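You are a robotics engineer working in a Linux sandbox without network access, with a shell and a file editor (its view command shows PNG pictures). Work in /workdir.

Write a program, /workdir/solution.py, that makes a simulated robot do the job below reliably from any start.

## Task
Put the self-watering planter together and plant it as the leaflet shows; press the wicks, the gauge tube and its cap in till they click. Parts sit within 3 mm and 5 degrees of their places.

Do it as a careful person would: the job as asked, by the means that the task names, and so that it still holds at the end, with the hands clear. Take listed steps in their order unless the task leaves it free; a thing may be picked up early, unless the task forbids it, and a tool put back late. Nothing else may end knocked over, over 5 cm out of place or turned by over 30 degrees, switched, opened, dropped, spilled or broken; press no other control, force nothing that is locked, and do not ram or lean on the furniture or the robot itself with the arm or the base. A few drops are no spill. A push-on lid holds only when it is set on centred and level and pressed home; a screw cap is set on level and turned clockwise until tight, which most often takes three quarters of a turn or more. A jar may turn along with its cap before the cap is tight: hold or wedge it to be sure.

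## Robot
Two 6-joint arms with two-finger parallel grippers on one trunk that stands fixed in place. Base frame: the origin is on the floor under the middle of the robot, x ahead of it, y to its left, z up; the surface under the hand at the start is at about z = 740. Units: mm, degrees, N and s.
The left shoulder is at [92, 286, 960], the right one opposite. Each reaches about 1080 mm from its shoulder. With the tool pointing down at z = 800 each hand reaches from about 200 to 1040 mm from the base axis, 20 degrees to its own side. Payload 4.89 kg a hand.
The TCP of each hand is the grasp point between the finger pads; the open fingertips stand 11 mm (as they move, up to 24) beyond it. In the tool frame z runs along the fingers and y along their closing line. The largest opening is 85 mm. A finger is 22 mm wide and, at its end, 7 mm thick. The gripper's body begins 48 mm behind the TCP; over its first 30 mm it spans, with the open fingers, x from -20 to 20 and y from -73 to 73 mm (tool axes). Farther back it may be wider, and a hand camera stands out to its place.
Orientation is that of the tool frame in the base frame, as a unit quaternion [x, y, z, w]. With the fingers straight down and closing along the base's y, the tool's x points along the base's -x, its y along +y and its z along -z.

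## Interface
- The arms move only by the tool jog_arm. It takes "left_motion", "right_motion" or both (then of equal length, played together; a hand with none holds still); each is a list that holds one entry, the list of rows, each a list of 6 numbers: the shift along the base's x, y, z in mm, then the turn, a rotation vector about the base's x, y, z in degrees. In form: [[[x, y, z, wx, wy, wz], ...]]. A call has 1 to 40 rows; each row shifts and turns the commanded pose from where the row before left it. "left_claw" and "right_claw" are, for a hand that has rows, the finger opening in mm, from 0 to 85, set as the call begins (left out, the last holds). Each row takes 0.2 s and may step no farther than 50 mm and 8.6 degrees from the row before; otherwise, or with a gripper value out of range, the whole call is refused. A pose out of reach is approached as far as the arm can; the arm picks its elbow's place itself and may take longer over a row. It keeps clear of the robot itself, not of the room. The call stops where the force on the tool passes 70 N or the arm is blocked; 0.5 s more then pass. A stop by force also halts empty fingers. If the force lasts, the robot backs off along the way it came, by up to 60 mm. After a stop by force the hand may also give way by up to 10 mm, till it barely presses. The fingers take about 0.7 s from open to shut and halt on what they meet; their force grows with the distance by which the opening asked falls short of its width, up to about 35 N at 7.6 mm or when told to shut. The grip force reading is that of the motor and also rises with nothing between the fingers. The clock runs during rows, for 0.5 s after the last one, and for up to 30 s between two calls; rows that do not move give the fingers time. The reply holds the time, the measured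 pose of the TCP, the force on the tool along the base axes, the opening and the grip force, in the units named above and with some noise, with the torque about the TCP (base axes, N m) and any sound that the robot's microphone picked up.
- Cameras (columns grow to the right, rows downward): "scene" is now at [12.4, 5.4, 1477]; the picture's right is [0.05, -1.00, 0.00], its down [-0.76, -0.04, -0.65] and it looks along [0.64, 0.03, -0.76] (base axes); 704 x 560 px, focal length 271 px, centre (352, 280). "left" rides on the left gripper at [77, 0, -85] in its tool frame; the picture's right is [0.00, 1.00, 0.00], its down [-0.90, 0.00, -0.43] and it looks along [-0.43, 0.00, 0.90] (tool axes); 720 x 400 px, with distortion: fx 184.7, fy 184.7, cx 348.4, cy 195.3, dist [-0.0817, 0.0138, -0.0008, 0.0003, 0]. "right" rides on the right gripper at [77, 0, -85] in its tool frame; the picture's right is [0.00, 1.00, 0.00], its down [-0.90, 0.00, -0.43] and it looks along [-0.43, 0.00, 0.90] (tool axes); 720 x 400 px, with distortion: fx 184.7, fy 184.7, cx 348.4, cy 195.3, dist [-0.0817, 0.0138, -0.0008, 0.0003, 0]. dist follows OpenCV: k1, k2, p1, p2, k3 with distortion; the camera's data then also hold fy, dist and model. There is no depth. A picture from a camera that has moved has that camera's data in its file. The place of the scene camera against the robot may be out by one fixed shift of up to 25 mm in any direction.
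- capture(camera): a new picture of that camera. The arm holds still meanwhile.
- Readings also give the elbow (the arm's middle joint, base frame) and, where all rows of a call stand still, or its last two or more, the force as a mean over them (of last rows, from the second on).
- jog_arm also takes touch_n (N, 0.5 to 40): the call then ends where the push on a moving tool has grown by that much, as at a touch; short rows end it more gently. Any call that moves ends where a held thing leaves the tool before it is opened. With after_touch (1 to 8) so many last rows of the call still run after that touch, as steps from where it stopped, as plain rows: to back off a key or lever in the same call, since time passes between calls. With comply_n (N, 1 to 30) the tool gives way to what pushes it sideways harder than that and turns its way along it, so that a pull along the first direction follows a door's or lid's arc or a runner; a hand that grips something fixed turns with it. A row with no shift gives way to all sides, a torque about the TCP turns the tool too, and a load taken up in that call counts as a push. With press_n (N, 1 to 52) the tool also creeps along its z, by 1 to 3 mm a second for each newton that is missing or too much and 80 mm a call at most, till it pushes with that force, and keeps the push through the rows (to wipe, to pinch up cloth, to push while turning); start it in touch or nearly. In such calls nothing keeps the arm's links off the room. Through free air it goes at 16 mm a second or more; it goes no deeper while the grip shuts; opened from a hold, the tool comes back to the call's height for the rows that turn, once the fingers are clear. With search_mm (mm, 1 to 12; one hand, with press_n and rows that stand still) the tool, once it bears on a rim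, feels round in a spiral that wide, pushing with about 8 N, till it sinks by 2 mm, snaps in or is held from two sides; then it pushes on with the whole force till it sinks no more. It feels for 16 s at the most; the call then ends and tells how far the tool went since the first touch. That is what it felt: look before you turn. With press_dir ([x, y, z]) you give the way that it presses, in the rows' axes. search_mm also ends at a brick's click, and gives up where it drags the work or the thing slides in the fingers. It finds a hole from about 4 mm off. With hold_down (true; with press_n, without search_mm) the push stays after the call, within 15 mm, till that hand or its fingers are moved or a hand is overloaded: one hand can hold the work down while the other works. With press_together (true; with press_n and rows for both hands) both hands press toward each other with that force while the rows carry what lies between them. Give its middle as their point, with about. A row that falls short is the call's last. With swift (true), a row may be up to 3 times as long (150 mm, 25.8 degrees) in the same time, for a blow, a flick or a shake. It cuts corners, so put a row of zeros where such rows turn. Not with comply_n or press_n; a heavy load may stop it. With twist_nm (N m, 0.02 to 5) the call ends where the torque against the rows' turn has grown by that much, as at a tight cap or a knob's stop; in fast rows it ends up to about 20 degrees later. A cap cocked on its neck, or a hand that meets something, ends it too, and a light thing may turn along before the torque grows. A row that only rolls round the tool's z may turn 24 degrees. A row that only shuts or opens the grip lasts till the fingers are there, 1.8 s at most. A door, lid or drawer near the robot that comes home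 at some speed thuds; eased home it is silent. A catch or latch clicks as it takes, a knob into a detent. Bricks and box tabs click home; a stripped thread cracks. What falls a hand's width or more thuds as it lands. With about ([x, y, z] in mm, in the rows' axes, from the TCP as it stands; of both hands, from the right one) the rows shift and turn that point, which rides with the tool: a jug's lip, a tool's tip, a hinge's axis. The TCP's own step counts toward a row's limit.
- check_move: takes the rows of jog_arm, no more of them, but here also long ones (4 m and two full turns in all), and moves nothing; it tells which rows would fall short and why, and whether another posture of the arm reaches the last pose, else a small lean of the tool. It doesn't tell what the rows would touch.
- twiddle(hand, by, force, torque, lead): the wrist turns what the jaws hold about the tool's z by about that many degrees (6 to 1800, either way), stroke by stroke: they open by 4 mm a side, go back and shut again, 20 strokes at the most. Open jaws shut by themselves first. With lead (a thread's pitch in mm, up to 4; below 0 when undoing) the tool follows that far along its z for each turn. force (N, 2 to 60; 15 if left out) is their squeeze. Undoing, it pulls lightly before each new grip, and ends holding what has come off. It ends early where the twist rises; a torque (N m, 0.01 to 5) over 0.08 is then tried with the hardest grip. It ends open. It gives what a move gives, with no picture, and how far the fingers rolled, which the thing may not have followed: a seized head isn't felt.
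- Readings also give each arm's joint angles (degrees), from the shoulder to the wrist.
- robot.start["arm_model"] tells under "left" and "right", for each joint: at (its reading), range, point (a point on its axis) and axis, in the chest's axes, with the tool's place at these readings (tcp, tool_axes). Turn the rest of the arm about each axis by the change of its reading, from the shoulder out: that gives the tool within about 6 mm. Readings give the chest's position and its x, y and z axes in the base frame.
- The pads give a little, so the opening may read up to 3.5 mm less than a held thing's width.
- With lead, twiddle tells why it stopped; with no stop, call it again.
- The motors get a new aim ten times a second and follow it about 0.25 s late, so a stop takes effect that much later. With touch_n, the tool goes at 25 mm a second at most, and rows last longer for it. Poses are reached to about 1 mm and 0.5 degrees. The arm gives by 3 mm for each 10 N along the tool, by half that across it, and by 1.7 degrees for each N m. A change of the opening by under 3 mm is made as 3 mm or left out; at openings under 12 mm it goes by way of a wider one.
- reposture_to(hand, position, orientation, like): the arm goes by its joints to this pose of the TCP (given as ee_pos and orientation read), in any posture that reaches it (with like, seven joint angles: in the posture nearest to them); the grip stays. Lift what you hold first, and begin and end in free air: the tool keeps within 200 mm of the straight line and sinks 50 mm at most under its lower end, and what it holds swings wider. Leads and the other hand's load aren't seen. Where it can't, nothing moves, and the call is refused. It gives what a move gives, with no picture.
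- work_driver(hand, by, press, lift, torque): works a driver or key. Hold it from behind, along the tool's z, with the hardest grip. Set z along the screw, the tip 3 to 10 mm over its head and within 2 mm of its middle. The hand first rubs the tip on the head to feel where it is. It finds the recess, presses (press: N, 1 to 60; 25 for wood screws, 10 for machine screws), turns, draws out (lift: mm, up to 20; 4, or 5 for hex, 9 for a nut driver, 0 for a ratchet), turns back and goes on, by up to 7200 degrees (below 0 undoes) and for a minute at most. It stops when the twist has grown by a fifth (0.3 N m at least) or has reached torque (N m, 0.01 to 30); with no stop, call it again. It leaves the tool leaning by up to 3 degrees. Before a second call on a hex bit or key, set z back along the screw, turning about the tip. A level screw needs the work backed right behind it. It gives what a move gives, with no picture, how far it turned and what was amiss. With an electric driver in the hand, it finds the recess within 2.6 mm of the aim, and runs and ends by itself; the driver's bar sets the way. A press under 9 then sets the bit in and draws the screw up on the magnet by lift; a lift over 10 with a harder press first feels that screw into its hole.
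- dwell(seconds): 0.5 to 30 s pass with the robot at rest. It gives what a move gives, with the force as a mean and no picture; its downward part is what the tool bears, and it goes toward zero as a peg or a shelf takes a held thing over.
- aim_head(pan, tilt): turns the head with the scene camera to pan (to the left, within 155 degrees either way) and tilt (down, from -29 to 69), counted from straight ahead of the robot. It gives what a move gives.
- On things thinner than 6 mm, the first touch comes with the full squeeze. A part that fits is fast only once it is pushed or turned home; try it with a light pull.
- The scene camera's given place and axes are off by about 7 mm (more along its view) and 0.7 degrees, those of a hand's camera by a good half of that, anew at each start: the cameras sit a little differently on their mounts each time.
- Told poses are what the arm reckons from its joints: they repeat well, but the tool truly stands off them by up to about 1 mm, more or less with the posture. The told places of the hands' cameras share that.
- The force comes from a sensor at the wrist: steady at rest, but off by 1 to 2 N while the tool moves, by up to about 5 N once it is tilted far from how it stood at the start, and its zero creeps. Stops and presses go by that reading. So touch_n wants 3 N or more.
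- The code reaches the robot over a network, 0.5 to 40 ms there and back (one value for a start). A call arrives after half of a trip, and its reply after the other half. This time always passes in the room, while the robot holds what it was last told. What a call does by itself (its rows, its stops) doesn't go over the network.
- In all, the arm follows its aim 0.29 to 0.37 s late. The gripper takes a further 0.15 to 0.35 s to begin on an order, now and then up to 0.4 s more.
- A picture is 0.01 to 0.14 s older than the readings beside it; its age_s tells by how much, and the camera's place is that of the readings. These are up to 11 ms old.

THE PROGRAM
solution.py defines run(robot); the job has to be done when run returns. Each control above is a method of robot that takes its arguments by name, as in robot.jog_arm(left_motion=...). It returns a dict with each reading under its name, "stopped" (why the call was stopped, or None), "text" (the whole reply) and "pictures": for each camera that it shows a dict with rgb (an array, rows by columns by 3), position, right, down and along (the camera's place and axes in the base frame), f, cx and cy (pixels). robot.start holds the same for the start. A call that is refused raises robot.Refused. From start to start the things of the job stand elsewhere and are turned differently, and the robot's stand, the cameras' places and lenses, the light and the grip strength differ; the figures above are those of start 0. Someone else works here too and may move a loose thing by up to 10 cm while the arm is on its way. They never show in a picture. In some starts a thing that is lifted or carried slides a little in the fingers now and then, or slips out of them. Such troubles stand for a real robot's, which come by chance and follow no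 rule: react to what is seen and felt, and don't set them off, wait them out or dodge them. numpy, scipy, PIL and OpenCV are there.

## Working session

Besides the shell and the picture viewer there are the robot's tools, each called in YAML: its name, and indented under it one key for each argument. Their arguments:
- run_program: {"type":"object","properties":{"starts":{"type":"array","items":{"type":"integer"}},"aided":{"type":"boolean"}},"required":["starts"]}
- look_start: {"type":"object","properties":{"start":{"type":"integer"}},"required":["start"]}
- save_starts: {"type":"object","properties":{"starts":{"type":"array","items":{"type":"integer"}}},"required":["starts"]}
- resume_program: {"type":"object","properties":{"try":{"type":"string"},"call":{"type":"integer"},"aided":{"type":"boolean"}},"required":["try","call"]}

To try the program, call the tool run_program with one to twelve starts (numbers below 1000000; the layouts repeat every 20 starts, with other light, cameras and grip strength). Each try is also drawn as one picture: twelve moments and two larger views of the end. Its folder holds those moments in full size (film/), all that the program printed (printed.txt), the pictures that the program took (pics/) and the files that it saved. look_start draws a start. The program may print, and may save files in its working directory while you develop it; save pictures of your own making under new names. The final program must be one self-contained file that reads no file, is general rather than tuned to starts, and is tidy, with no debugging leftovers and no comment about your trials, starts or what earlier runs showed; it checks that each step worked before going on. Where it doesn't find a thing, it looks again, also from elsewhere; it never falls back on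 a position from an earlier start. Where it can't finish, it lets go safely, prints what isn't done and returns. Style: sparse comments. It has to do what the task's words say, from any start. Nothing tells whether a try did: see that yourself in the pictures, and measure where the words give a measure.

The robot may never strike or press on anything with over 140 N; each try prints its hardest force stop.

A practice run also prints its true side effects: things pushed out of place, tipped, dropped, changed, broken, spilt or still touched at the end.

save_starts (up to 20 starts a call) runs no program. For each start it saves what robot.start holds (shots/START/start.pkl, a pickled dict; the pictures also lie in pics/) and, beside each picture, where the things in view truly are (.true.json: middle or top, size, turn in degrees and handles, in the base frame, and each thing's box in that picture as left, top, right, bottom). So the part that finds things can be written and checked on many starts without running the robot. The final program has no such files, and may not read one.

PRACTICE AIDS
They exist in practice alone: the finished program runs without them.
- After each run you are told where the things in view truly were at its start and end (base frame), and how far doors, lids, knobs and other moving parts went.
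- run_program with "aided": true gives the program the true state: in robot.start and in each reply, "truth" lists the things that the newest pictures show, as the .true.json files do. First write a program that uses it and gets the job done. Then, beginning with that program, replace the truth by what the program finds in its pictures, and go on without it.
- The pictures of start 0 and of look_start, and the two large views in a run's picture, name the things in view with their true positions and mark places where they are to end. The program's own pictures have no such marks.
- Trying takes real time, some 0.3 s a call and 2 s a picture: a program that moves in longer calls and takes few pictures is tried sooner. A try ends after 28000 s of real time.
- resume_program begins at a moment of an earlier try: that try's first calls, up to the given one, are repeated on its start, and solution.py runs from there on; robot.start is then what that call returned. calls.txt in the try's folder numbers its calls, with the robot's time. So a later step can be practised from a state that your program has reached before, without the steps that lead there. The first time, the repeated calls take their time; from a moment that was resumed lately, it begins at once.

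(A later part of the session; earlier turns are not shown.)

View /workdir/v/all0.png

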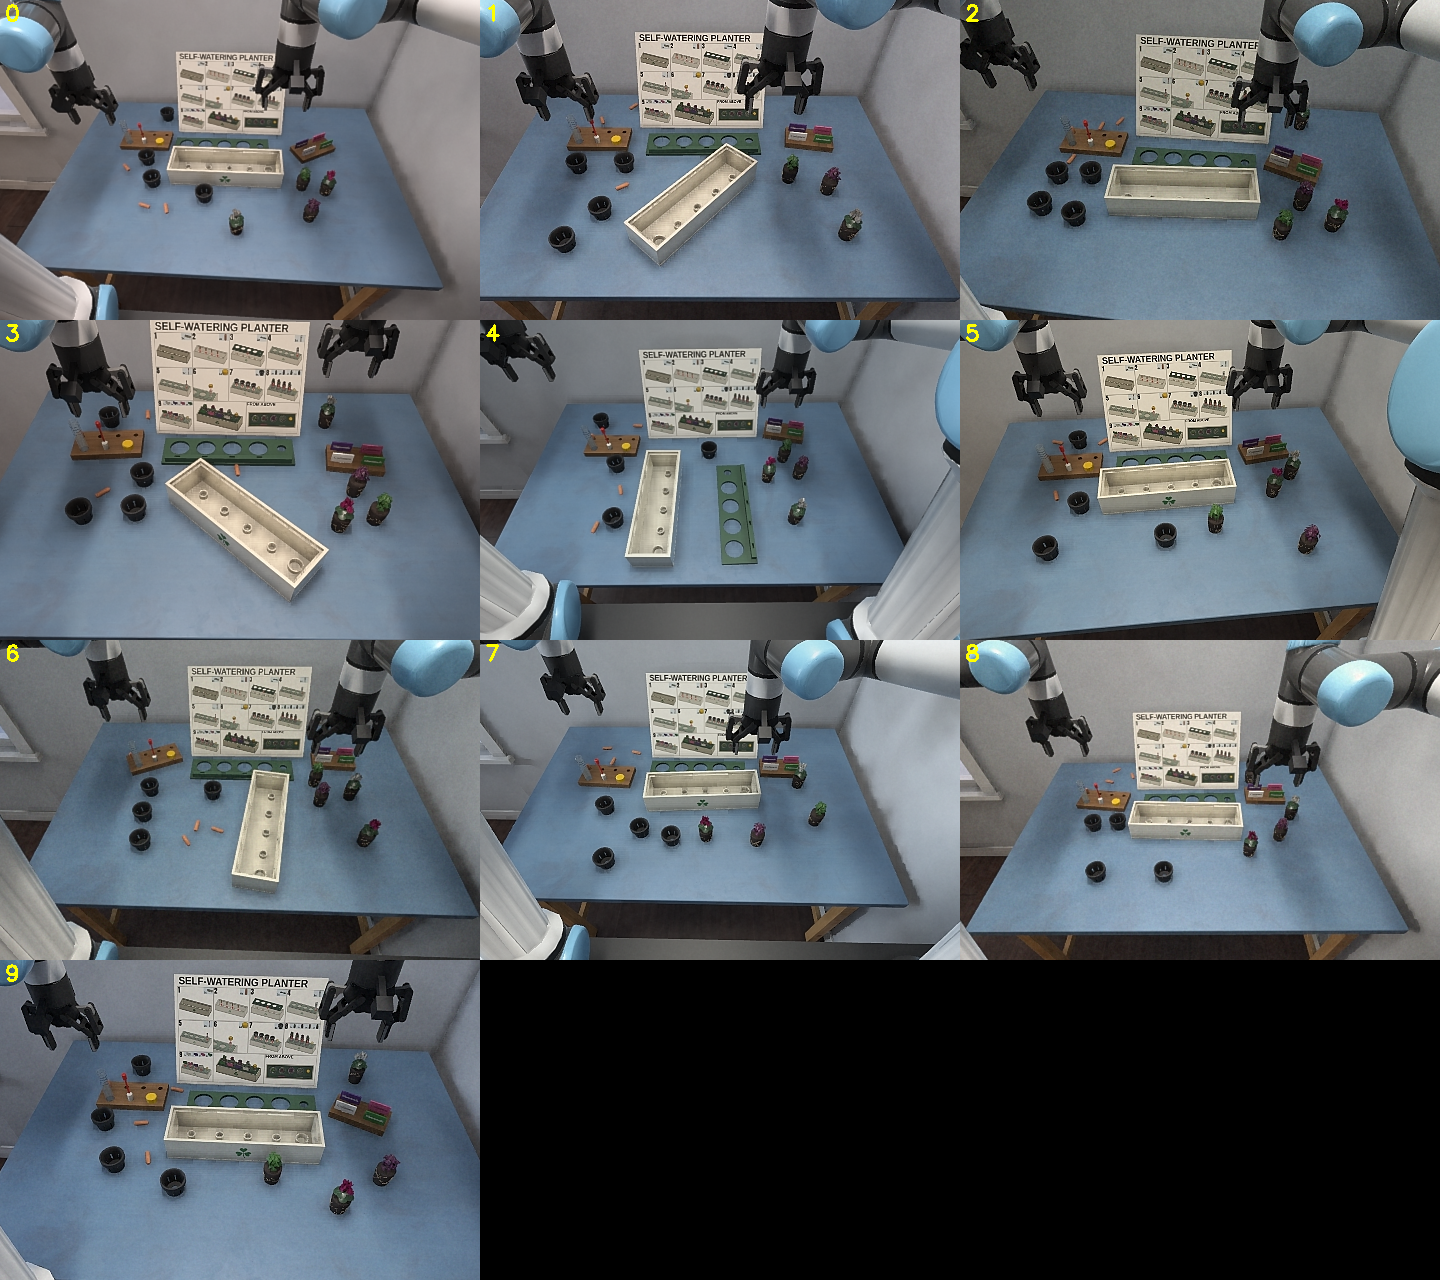

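View /workdir/v/all1.png

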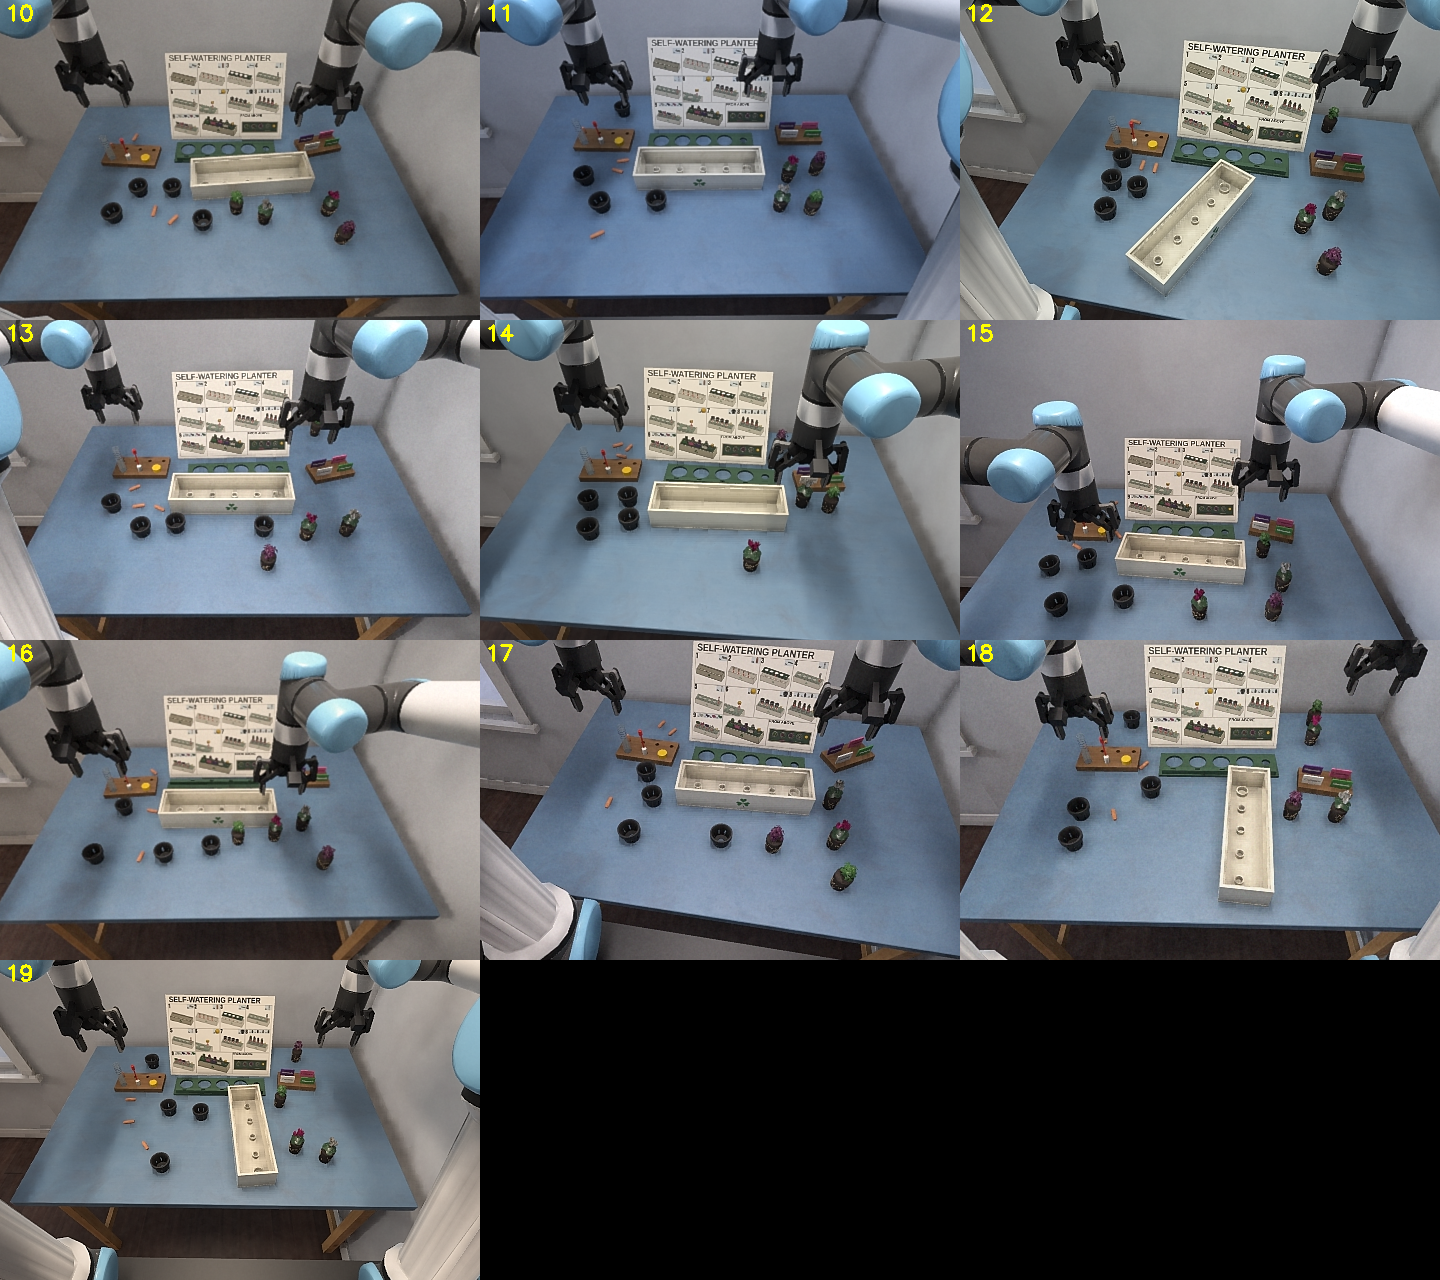

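```bash
cd /workdir; cat > tools/base0.py <<'E'
import numpy as np, cv2, pickle, time
from scipy.spatial.transform import Rotation as Rot
DOWN=Rot.from_quat([0,1,0,0])
def ori(yaw=0,pitch=0,roll=0):
    # pitch>0: fingers lean toward the heading
    return Rot.from_euler('z',yaw,degrees=True)*Rot.from_euler('y',-pitch,degrees=True)*Rot.from_euler('x',roll,degrees=True)*DOWN
class B:
    def __init__(s,robot):
        s.r=robot; s.last=robot.start; s.n=0
    def pose(s,h):
        return np.array(s.last[h+'_ee_pos'],float),Rot.from_quat(s.last[h+'_orientation'])
    def move(s,h,p,R=None,step=40,claw=None,**kw):
        p0,R0=s.pose(h)
        if R is None: R=R0
        d=np.array(p,float)-p0; w=(R*R0.inv()).as_rotvec(degrees=True)
        n=int(max(1,np.ceil(np.linalg.norm(d)/step),np.ceil(np.linalg.norm(w)/8)))
        rows=[list(map(float,np.r_[d,w]/n))]*n
        while rows:
            a={h+'_motion':[rows[:40]]}
            if claw is not None: a[h+'_claw']=claw
            s.last=s.r.jog_arm(**a,**kw); rows=rows[40:]
            if s.last['stopped']: print('STOP',s.last['stopped']); break
        return s.last
    def shot(s,cam,name=None):
        r=s.r.capture(camera=cam)
        p=r['pictures'][cam]
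        s.n+=1
        pickle.dump(r,open(f'shot_{name or s.n}.pkl','wb'))
        return p
E
cat tools/base0.py > solution.py; cat >> solution.py <<'E'
def run(robot):
    b=B(robot)
    print([m for m in dir(robot) if not m.startswith('_')])
    print(robot.start.get('truth'))
    b.move('left',[560,450,1050])
    t=time.time()
    r=b.move('right',[650,20,1050],ori(0,50))
    print(r.keys(), r['pictures'].keys(), r['text'], time.time()-t)
    b.shot('right')
    for y in (120,20,-80):
        for z in (1070,960):
            b.move('right',[765 if z>1000 else 750,y,z],ori(0,60))
            b.shot('right')
    print(b.last['text'])
E
```

```text
(no output)
```

run_program:
  starts: [9]
  aided: true

```text
start 9: the program ran to its end; ended at 11 s after 15 calls; force stops 0; side effects: none; picture: runs/003_start9/film.png
truly, at the start (base frame, mm): stoneware trough middle [595.0, 20.0, 777.0], turned -90.0 degrees; planter deck middle [732.0, 3.0, 752.0], turned -90.0 degrees; gauge float middle [725.0, 345.0, 799.0], turned 180.0 degrees; mesh basket middle [449.0, 178.0, 762.0], turned -43.0 degrees; green shamrock seedling middle [488.0, -50.0, 790.0], turned 102.0 degrees; green plant label middle [673.0, -324.0, 769.0], turned -116.0 degrees; mesh basket middle [506.0, 336.0, 762.0], turned -12.0 degrees; pink cyclamen seedling middle [417.0, -200.0, 792.0], turned -110.0 degrees; pink plant label middle [712.0, -344.0, 769.0], turned -116.0 degrees; mesh basket middle [868.0, 343.0, 762.0], turned 11.0 degrees; purple shamrock seedling middle [497.0, -312.0, 790.0], turned 66.0 degrees; purple plant label middle [748.0, -272.0, 769.0], turned -116.0 degrees; mesh basket middle [640.0, 397.0, 762.0], turned 150.0 degrees; white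 cyclamen seedling middle [862.0, -307.0, 792.0], turned 111.0 degrees; white plant label middle [708.0, -252.0, 769.0], turned -116.0 degrees; clay wick middle [775.0, 420.0, 764.0], turned 180.0 degrees
truly, at the end (base frame, mm): stoneware trough middle [595.0, 20.0, 777.0], turned -90.0 degrees; planter deck middle [732.0, 3.0, 752.0], turned -90.0 degrees; gauge float middle [725.0, 345.0, 799.0], turned 180.0 degrees; mesh basket middle [449.0, 178.0, 762.0], turned -43.0 degrees; green shamrock seedling middle [488.0, -50.0, 790.0], turned 102.0 degrees; green plant label middle [673.0, -324.0, 769.0], turned -116.0 degrees; mesh basket middle [506.0, 336.0, 762.0], turned -12.0 degrees; pink cyclamen seedling middle [417.0, -200.0, 792.0], turned -110.0 degrees; pink plant label middle [712.0, -344.0, 769.0], turned -116.0 degrees; mesh basket middle [868.0, 343.0, 762.0], turned 11.0 degrees; purple shamrock seedling middle [497.0, -312.0, 790.0], turned 66.0 degrees; purple plant label middle [748.0, -272.0, 769.0], turned -116.0 degrees; mesh basket middle [640.0, 397.0, 762.0], turned 150.0 degrees; white cyclamen seedling middle [862.0, -307.0, 792.0], turned 111.0 degrees; white plant label middle [708.0, -252.0, 769.0], turned -116.0 degrees; clay wick middle [650.0, 302.0, 746.0], turned -81.0 degrees
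, 792.0], 'size': [47.0, 44.0, 104.0], 'yaw': 111.0, 'tilt': 0, 'foot_top_z': [740.0, 844.0]}, {'name': 'white plant label', 'centre': [708.0, -252.0, 769.0], 'size': [56.0, 4.0, 44.0], 'yaw': -116.0, 'tilt': 0, 'foot_top_z': [747.0, 791.0]}, {'name': 'clay wick', 'centre': [775.0, 420.0, 764.0], 'size': [12.0, 12.0, 38.0], 'yaw': 180.0, 'tilt': 0, 'foot_top_z': [745.0, 783.0]}]
dict_keys(['stopped', 'text', 'time_s', 'left_ee_pos', 'left_orientation', 'left_wrist_force', 'left_moment', 'left_finger_gap', 'left_gripper_force', 'left_joint angles', 'left_elbow', 'right_ee_pos', 'right_orientation', 'right_wrist_force', 'right_moment', 'right_finger_gap', 'right_gripper_force', 'right_joint angles', 'right_elbow', "right joints allow a turn about the tool's z of", 'chest position', 'chest axes', 'head pan, tilt', 'truth', 'pictures']) dict_keys([]) time_s: 3.2
left_ee_pos: [559.9, 450.2, 1049.9]
left_orientation: [0.001, 1.0, 0.0, 0.0]
left_wrist_force: [-0.5, -0.9, 1.5]
left_moment: [0.11, -0.07, -0.02]
left_finger_gap: 85.1
left_gripper_force: 0.0
left_joint angles: [-19.0, 0.3, 0.0, 103.5, 103.7, 90.0, -19.1]
left_elbow: [64.1, 414.0, 1385.0]
right_ee_pos: [649.2, 19.2, 1050.6]
right_orientation: [0.002, 0.906, -0.001, 0.423]
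right_wrist_force: [0.8, 0.3, -1.4]
right_moment: [0.01, -0.09, -0.11]
right_finger_gap: 85.1
right_gripper_force: 0.0
right_joint angles: [34.5, 25.0, 0.0, 97.3, 166.7, 116.0, 24.1]
right_elbow: [203.9, -312.9, 1345.0]
right joints allow a turn about the tool's z of: [150.0, -200.0]
chest position: [0.0, -0.2, 960.0]
chest axes: [[1.0, 0.0, 0.0001], [0.0, 1.0, 0.0001], [-0.0001, -0.0001, 1.0]]
head pan, tilt: [3.9, 50.4] 0.9765865802764893
time_s: 11.2
left_ee_pos: [559.7, 450.1, 1050.0]
left_orientation: [0.001, 1.0, 0.0, 0.0]
left_wrist_force: [-0.3, -0.1, 1.1]
left_moment: [0.0, -0.03, -0.01]
left_finger_gap: 85.1
left_gripper_force: 0.1
left_joint angles: [-19.0, 0.3, 0.0, 103.5, 103.7, 90.0, -19.0]
left_elbow: [64.1, 414.0, 1385.0]
right_ee_pos: [749.7, -79.7, 960.7]
right_orientation: [0.001, 0.864, 0.004, 0.503]
right_wrist_force: [1.3, -0.4, -2.6]
right_moment: [0.07, -0.23, -0.02]
right_finger_gap: 85.1
right_gripper_force: 0.1
right_joint angles: [22.0, 38.5, 0.0, 100.9, 198.0, 108.7, 11.6]
right_elbow: [303.0, -314.1, 1293.0]
right joints allow a turn about the tool's z of: [160.0, -180.0]
chest position: [0.0, -0.1, 960.0]
chest axes: [[1.0, 0.0, 0.0002], [0.0, 1.0, 0.0], [-0.0002, 0.0, 1.0]]
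head pan, tilt: [3.9, 50.4]
```

```bash
cd /workdir; ls -R runs/003_start9; cat runs/003_start9/calls.txt; head -c 600 runs/003_start9/printed.txt; python3 -c "
import cv2,glob,numpy as np
fs=sorted(glob.glob('runs/003_start9/pics/*right.png'))[1:]
ims=[cv2.rotate(cv2.imread(f),cv2.ROTATE_180) for f in fs]
ims+=[ims[0]*0]*(8-len(ims))
cv2.imwrite('v/a.png',np.vstack([np.hstack(ims[i*2:i*2+2]) for i in range(4)]))
"
```

```text
runs/003_start9:
calls.txt
film
film.png
pics
printed.txt
shot_1.pkl
shot_2.pkl
shot_3.pkl
shot_4.pkl
shot_5.pkl
shot_6.pkl
shot_7.pkl
solution.py

runs/003_start9/film:
00_0s.png
01_0s.png
02_6s.png
03_6s.png
04_6s.png
05_6s.png
06_11s.png
07_11s.png
08_11s.png
09_11s.png
10_11s.png
11_11s.png

runs/003_start9/pics:
000_left.json
000_left.png
000_right.json
000_right.png
000_scene.json
000_scene.png
003_right.json
003_right.png
005_right.json
005_right.png
008_right.json
008_right.png
010_right.json
010_right.png
012_right.json
012_right.png
014_right.json
014_right.png
017_right.json
017_right.png
1 1.2 s jog_arm
2 3.2 s jog_arm
3 3.2 s capture
4 4.7 s jog_arm
5 4.7 s capture
6 5.9 s jog_arm
7 5.9 s capture
8 7.3 s jog_arm
9 7.3 s capture
10 8.5 s jog_arm
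11 8.5 s capture
12 9.9 s jog_arm
13 9.9 s capture
14 11.2 s jog_arm
15 11.2 s capture
['Refused', 'start']
[{'name': 'stoneware trough', 'centre': [595.0, 20.0, 777.0], 'size': [382.0, 116.0, 75.0], 'yaw': -90.0, 'tilt': 0, 'foot_top_z': [740.0, 815.0]}, {'name': 'planter deck', 'centre': [732.0, 3.0, 752.0], 'size': [366.0, 100.0, 25.0], 'yaw': -90.0, 'tilt': 0, 'foot_top_z': [740.0, 765.0]}, {'name': 'gauge float', 'centre': [725.0, 345.0, 799.0], 'size': [15.0, 15.0, 108.0], 'yaw': 180.0, 'tilt': 0, 'foot_top_z': [745.0, 853.0]}, {'name': 'mesh basket', 'centre': [449.0, 178.0, 762.0], 'size': [59.0, 59.0, 44.0], 'yaw': -43.0, 'tilt': 0, 'foot_top_z': [740.0, 784.0]}, {'name
```

View /workdir/v/a.png

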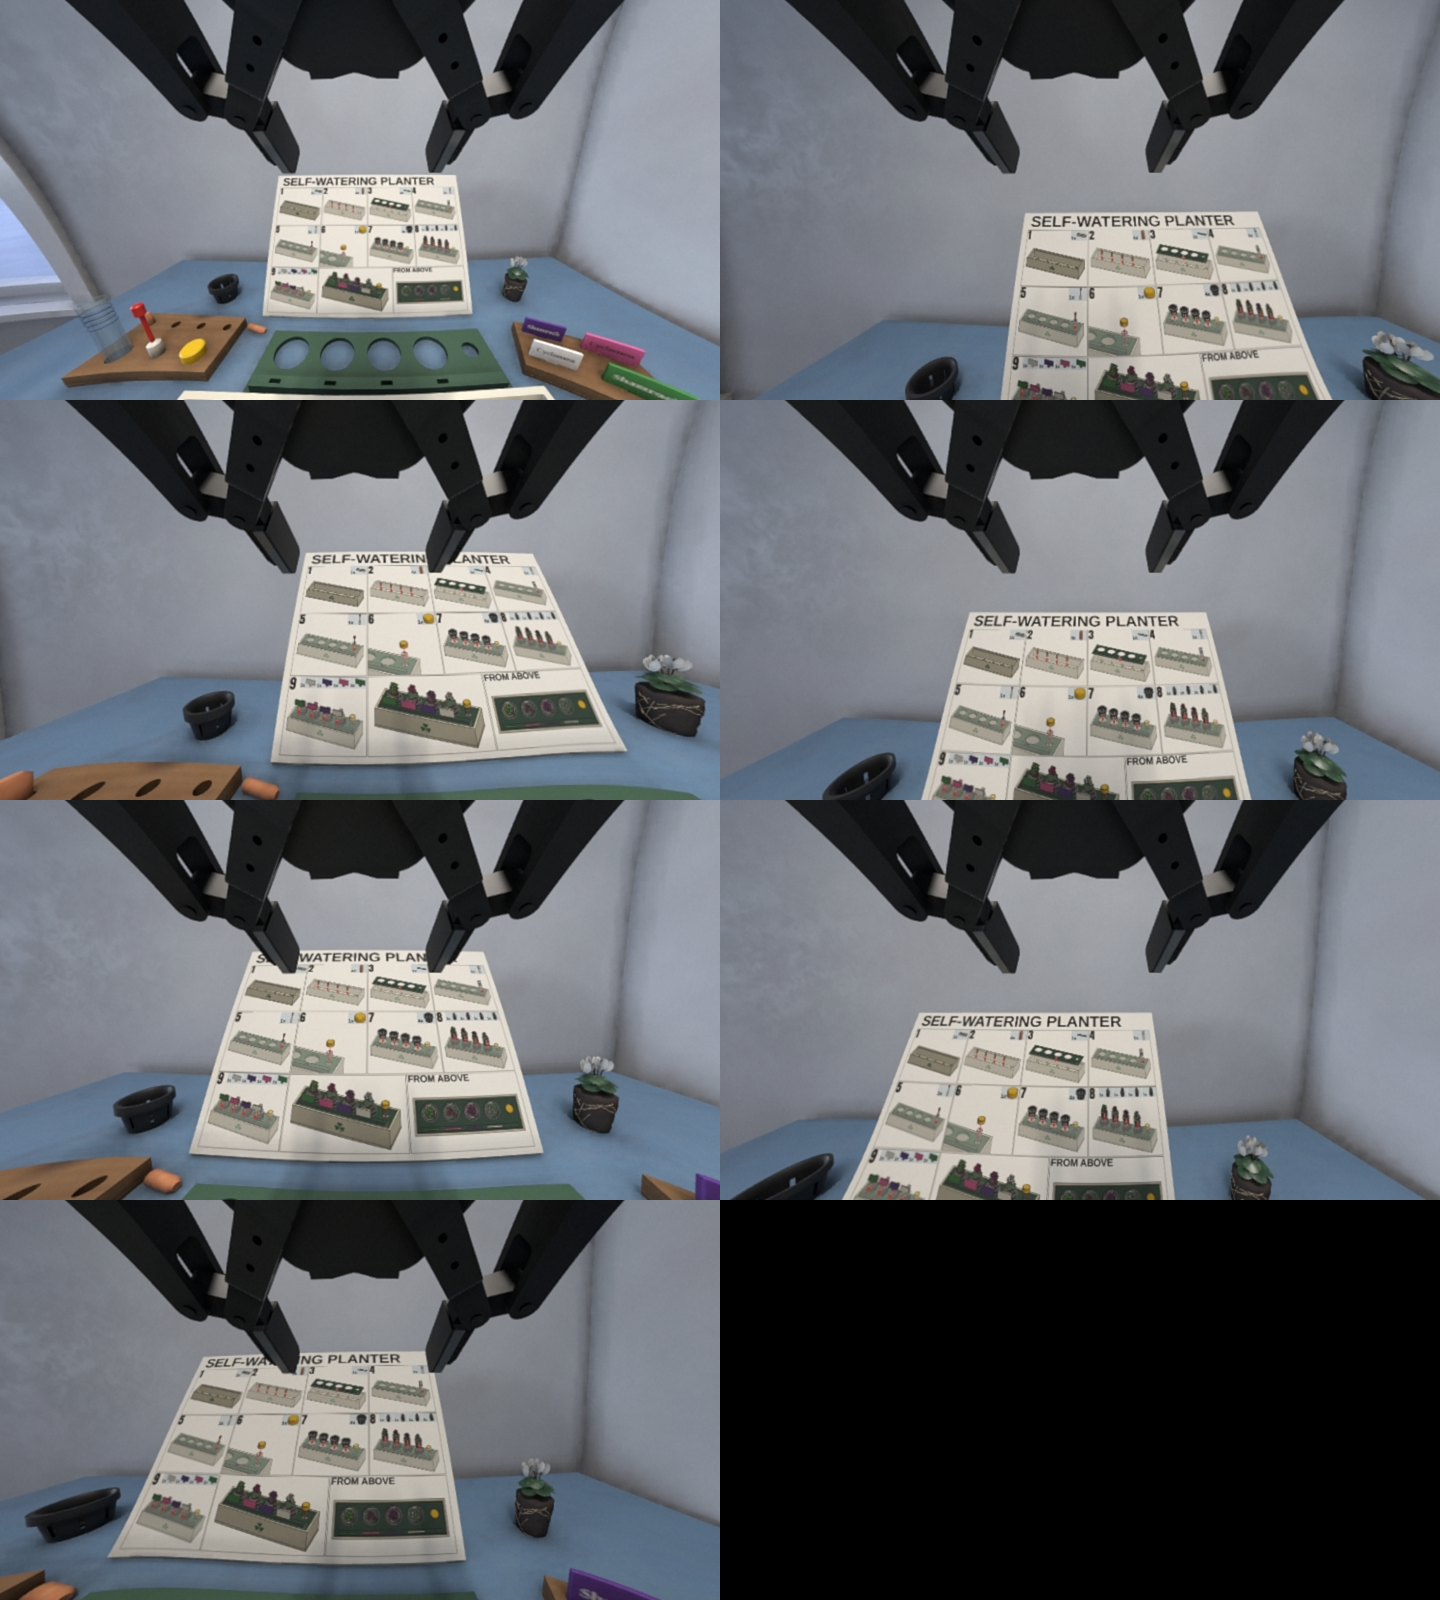

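```bash
cd /workdir; cat > tools/cam.py <<'E'
import numpy as np, cv2, pickle, json
from PIL import Image
class Cam:
    def __init__(s,p):
        s.rgb=p['rgb']; s.pos=np.array(p['position'],float)
        M=np.array([p['right'],p['down'],p['along']],float)
        u,_,vt=np.linalg.svd(M); s.R=u@vt
        s.K=np.array([[p['f'],0,p['cx']],[0,p.get('fy',p['f']),p['cy']],[0,0,1.]])
        s.d=np.array(p.get('dist',[0]*5),float)
    def proj(s,P):
        P=np.asarray(P,float); q=(P-s.pos)@s.R.T
        x=q[...,0]/q[...,2]; y=q[...,1]/q[...,2]; r2=x*x+y*y
        k1,k2,p1,p2,k3=s.d; g=1+r2*(k1+r2*(k2+r2*k3))
        return np.stack([s.K[0,0]*(x*g+2*p1*x*y+p2*(r2+2*x*x))+s.K[0,2],s.K[1,1]*(y*g+p1*(r2+2*y*y)+2*p2*x*y)+s.K[1,2]],-1)
    def ray(s,uv):
        uv=np.asarray(uv,float)
        n=cv2.undistortPointsIter(uv.reshape(-1,1,2),s.K,s.d,None,None,(3,40,1e-7)).reshape(uv.shape)
        return np.concatenate([n,np.ones(n.shape[:-1]+(1,))],-1)@s.R
    def onz(s,uv,z):
        r=s.ray(uv); return s.pos+r*((z-s.pos[2])/r[...,2])[...,None]
    def plane(s,o,u,v,w,h,res):
        a,b=np.meshgrid(np.arange(0,w,res),np.arange(0,h,res))
        m=s.proj(np.array(o)+a[...,None]*np.array(u)+b[...,None]*np.array(v)).astype(np.float32)
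        return cv2.remap(s.rgb,m[...,0],m[...,1],cv2.INTER_CUBIC)
def load(png):
    p=json.load(open(png[:-4]+'.json')); p['rgb']=np.array(Image.open(png).convert('RGB')); return Cam(p)
def tri(cs,uvs):
    A=np.zeros((3,3));b=np.zeros(3)
    for c,uv in zip(cs,uvs):
        r=c.ray(uv); r/=np.linalg.norm(r); M=np.eye(3)-np.outer(r,r); A+=M; b+=M@c.pos
    return np.linalg.solve(A,b)
E
cat > /tmp/t.py <<'E'
import sys; sys.path.insert(0,'tools')
from cam import *
import glob
fs=sorted(glob.glob('runs/003_start9/pics/*right.png'))[1:]
cs=[load(f) for f in fs]
def un(u,v): return (719-u,399-v)
c=[cs[0],cs[2],cs[4],cs[6]]
for pts in [[(278,176),(307,153),(254,151),(205,157)],[(456,175),(533,153),(485,152),(429,152)],[(263,316),(271,363),(190,353),(109,356)],[(472,313),(627,351),(542,353),(465,360)]]:
    print(tri(c,[un(*p) for p in pts]))
E
python3 /tmp/t.py
```

```text
[ 969.05248716  235.67172226 1004.20477559]
[ 966.43007975 -183.44596665 1005.21038672]
[817.73628261 233.68776353 744.1659148 ]
[ 820.62263737 -184.86130726  745.12765037]
```

```bash
cd /workdir; cat tools/base0.py > solution.py; cat >> solution.py <<'E'
def run(robot):
    b=B(robot)
    b.move('left',[560,450,1050])
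    def camto(h,c,yaw,pitch):
        R=ori(yaw,pitch); b.move(h,np.array(c)-R.apply([77,0,-85]),R); b.shot(h)
    b.move('right',[700,-130,1080],ori(0,35))
    o=np.array([820,0,745.]);up=np.array([.5,0,.866]);n=np.array([-.866,0,.5])
    for k,v in enumerate((245,150,60)):
        for y in (-125,-25,75,175)[::(-1)**k]:
            camto('right',o+v*up+n*140+[0,y,0],0,35)
    b.move('right',[700,-130,1000],ori(0,0))
    for y in (-100,20,140):
        camto('right',[690,y,920],0,0)
    for y in (140,20,-100):
        camto('right',[560,y,960],0,0)
    camto('right',[600,-290,940],0,0)
    camto('right',[580,-290,900],0,30)
    camto('right',[400,-200,1000],0,0)
    camto('right',[300,-200,880],0,30)
    b.move('right',[500,-300,1050],ori(0,0))
    camto('left',[670,370,990],0,0)
    camto('left',[590,370,920],0,35)
    camto('left',[590,300,900],0,0)
    camto('left',[400,178,920],0,0)
    camto('left',[330,178,870],0,30)
E
```

```text
(no output)
```

run_program:
  starts: [9]

```text
start 9: the program ran to its end; ended at 52 s after 58 calls; force stops 0; side effects: none; picture: runs/004_start9/film.png
truly, at the start (base frame, mm): stoneware trough middle [595.0, 20.0, 777.0], turned -90.0 degrees; planter deck middle [732.0, 3.0, 752.0], turned -90.0 degrees; gauge float middle [725.0, 345.0, 799.0], turned 180.0 degrees; mesh basket middle [449.0, 178.0, 762.0], turned -43.0 degrees; green shamrock seedling middle [488.0, -50.0, 790.0], turned 102.0 degrees; green plant label middle [673.0, -324.0, 769.0], turned -116.0 degrees; mesh basket middle [506.0, 336.0, 762.0], turned -12.0 degrees; pink cyclamen seedling middle [417.0, -200.0, 792.0], turned -110.0 degrees; pink plant label middle [712.0, -344.0, 769.0], turned -116.0 degrees; mesh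 basket middle [868.0, 343.0, 762.0], turned 11.0 degrees; purple shamrock seedling middle [497.0, -312.0, 790.0], turned 66.0 degrees; purple plant label middle [748.0, -272.0, 769.0], turned -116.0 degrees; mesh basket middle [640.0, 397.0, 762.0], turned 150.0 degrees; white cyclamen seedling middle [862.0, -307.0, 792.0], turned 111.0 degrees; white plant label middle [708.0, -252.0, 769.0], turned -116.0 degrees; clay wick middle [775.0, 420.0, 764.0], turned 180.0 degrees
truly, at the end (base frame, mm): stoneware trough middle [595.0, 19.0, 777.0], turned -90.0 degrees; planter deck middle [732.0, 3.0, 752.0], turned -90.0 degrees; gauge float middle [725.0, 345.0, 799.0], turned 180.0 degrees; mesh basket middle [449.0, 178.0, 762.0], turned -43.0 degrees; green shamrock seedling middle [488.0, -50.0, 790.0], turned 102.0 degrees; green plant label middle [673.0, -324.0, 769.0], turned -116.0 degrees; mesh basket middle [506.0, 336.0, 762.0], turned -12.0 degrees; pink cyclamen seedling middle [417.0, -200.0, 792.0], turned -110.0 degrees; pink plant label middle [712.0, -344.0, 769.0], turned -116.0 degrees; mesh basket middle [868.0, 343.0, 762.0], turned 11.0 degrees; purple shamrock seedling middle [497.0, -312.0, 790.0], turned 66.0 degrees; purple plant label middle [748.0, -272.0, 769.0], turned -116.0 degrees; mesh basket middle [640.0, 397.0, 762.0], turned 150.0 degrees; white cyclamen seedling middle [862.0, -307.0, 792.0], turned 111.0 degrees; white plant label middle [708.0, -252.0, 769.0], turned -116.0 degrees; clay wick middle [775.0, 420.0, 764.0], turned 180.0 degrees
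```

```bash
cd /workdir; cat > /tmp/t.py <<'E'
import sys; sys.path.insert(0,'tools')
from cam import *
import glob
fs=[f for f in sorted(glob.glob('runs/004_start9/pics/*.png')) if '000_' not in f]
print(fs)
cs=[load(f) for f in fs]
o=np.array([820,0,745.]);up=np.array([.5,0,.866])
rows=[];i=0
for k,v in enumerate((245,150,60)):
    r={}
    for y in (-125,-25,75,175)[::(-1)**k]:
        r[y]=cs[i].plane(o+(v+55)*up+[0,y+60,0],[0,-1,0],-up,120,110,0.3); i+=1
    rows.append(np.hstack([r[y] for y in sorted(r,reverse=True)]))
Image.fromarray(np.vstack(rows)).save('v/leaf.png')
ims=[c.rgb[::-1,::-1] for c in cs[12:]]
ims+=[ims[0]*0]*(16-len(ims))
for k in range(2):
  Image.fromarray(np.vstack([np.hstack(ims[k*8+i*2:k*8+i*2+2]) for i in range(4)])).save(f'v/a{k}.png')
E
python3 /tmp/t.py
```

```text
['runs/004_start9/pics/004_right.png', 'runs/004_start9/pics/007_right.png', 'runs/004_start9/pics/009_right.png', 'runs/004_start9/pics/011_right.png', 'runs/004_start9/pics/013_right.png', 'runs/004_start9/pics/016_right.png', 'runs/004_start9/pics/018_right.png', 'runs/004_start9/pics/020_right.png', 'runs/004_start9/pics/022_right.png', 'runs/004_start9/pics/025_right.png', 'runs/004_start9/pics/027_right.png', 'runs/004_start9/pics/029_right.png', 'runs/004_start9/pics/033_right.png', 'runs/004_start9/pics/035_right.png', 'runs/004_start9/pics/038_right.png', 'runs/004_start9/pics/040_right.png', 'runs/004_start9/pics/042_right.png', 'runs/004_start9/pics/045_right.png', 'runs/004_start9/pics/047_right.png', 'runs/004_start9/pics/049_right.png', 'runs/004_start9/pics/052_right.png', 'runs/004_start9/pics/054_right.png', 'runs/004_start9/pics/058_left.png', 'runs/004_start9/pics/060_left.png', 'runs/004_start9/pics/062_left.png', 'runs/004_start9/pics/065_left.png', 'runs/004_start9/pics/067_left.png']
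```

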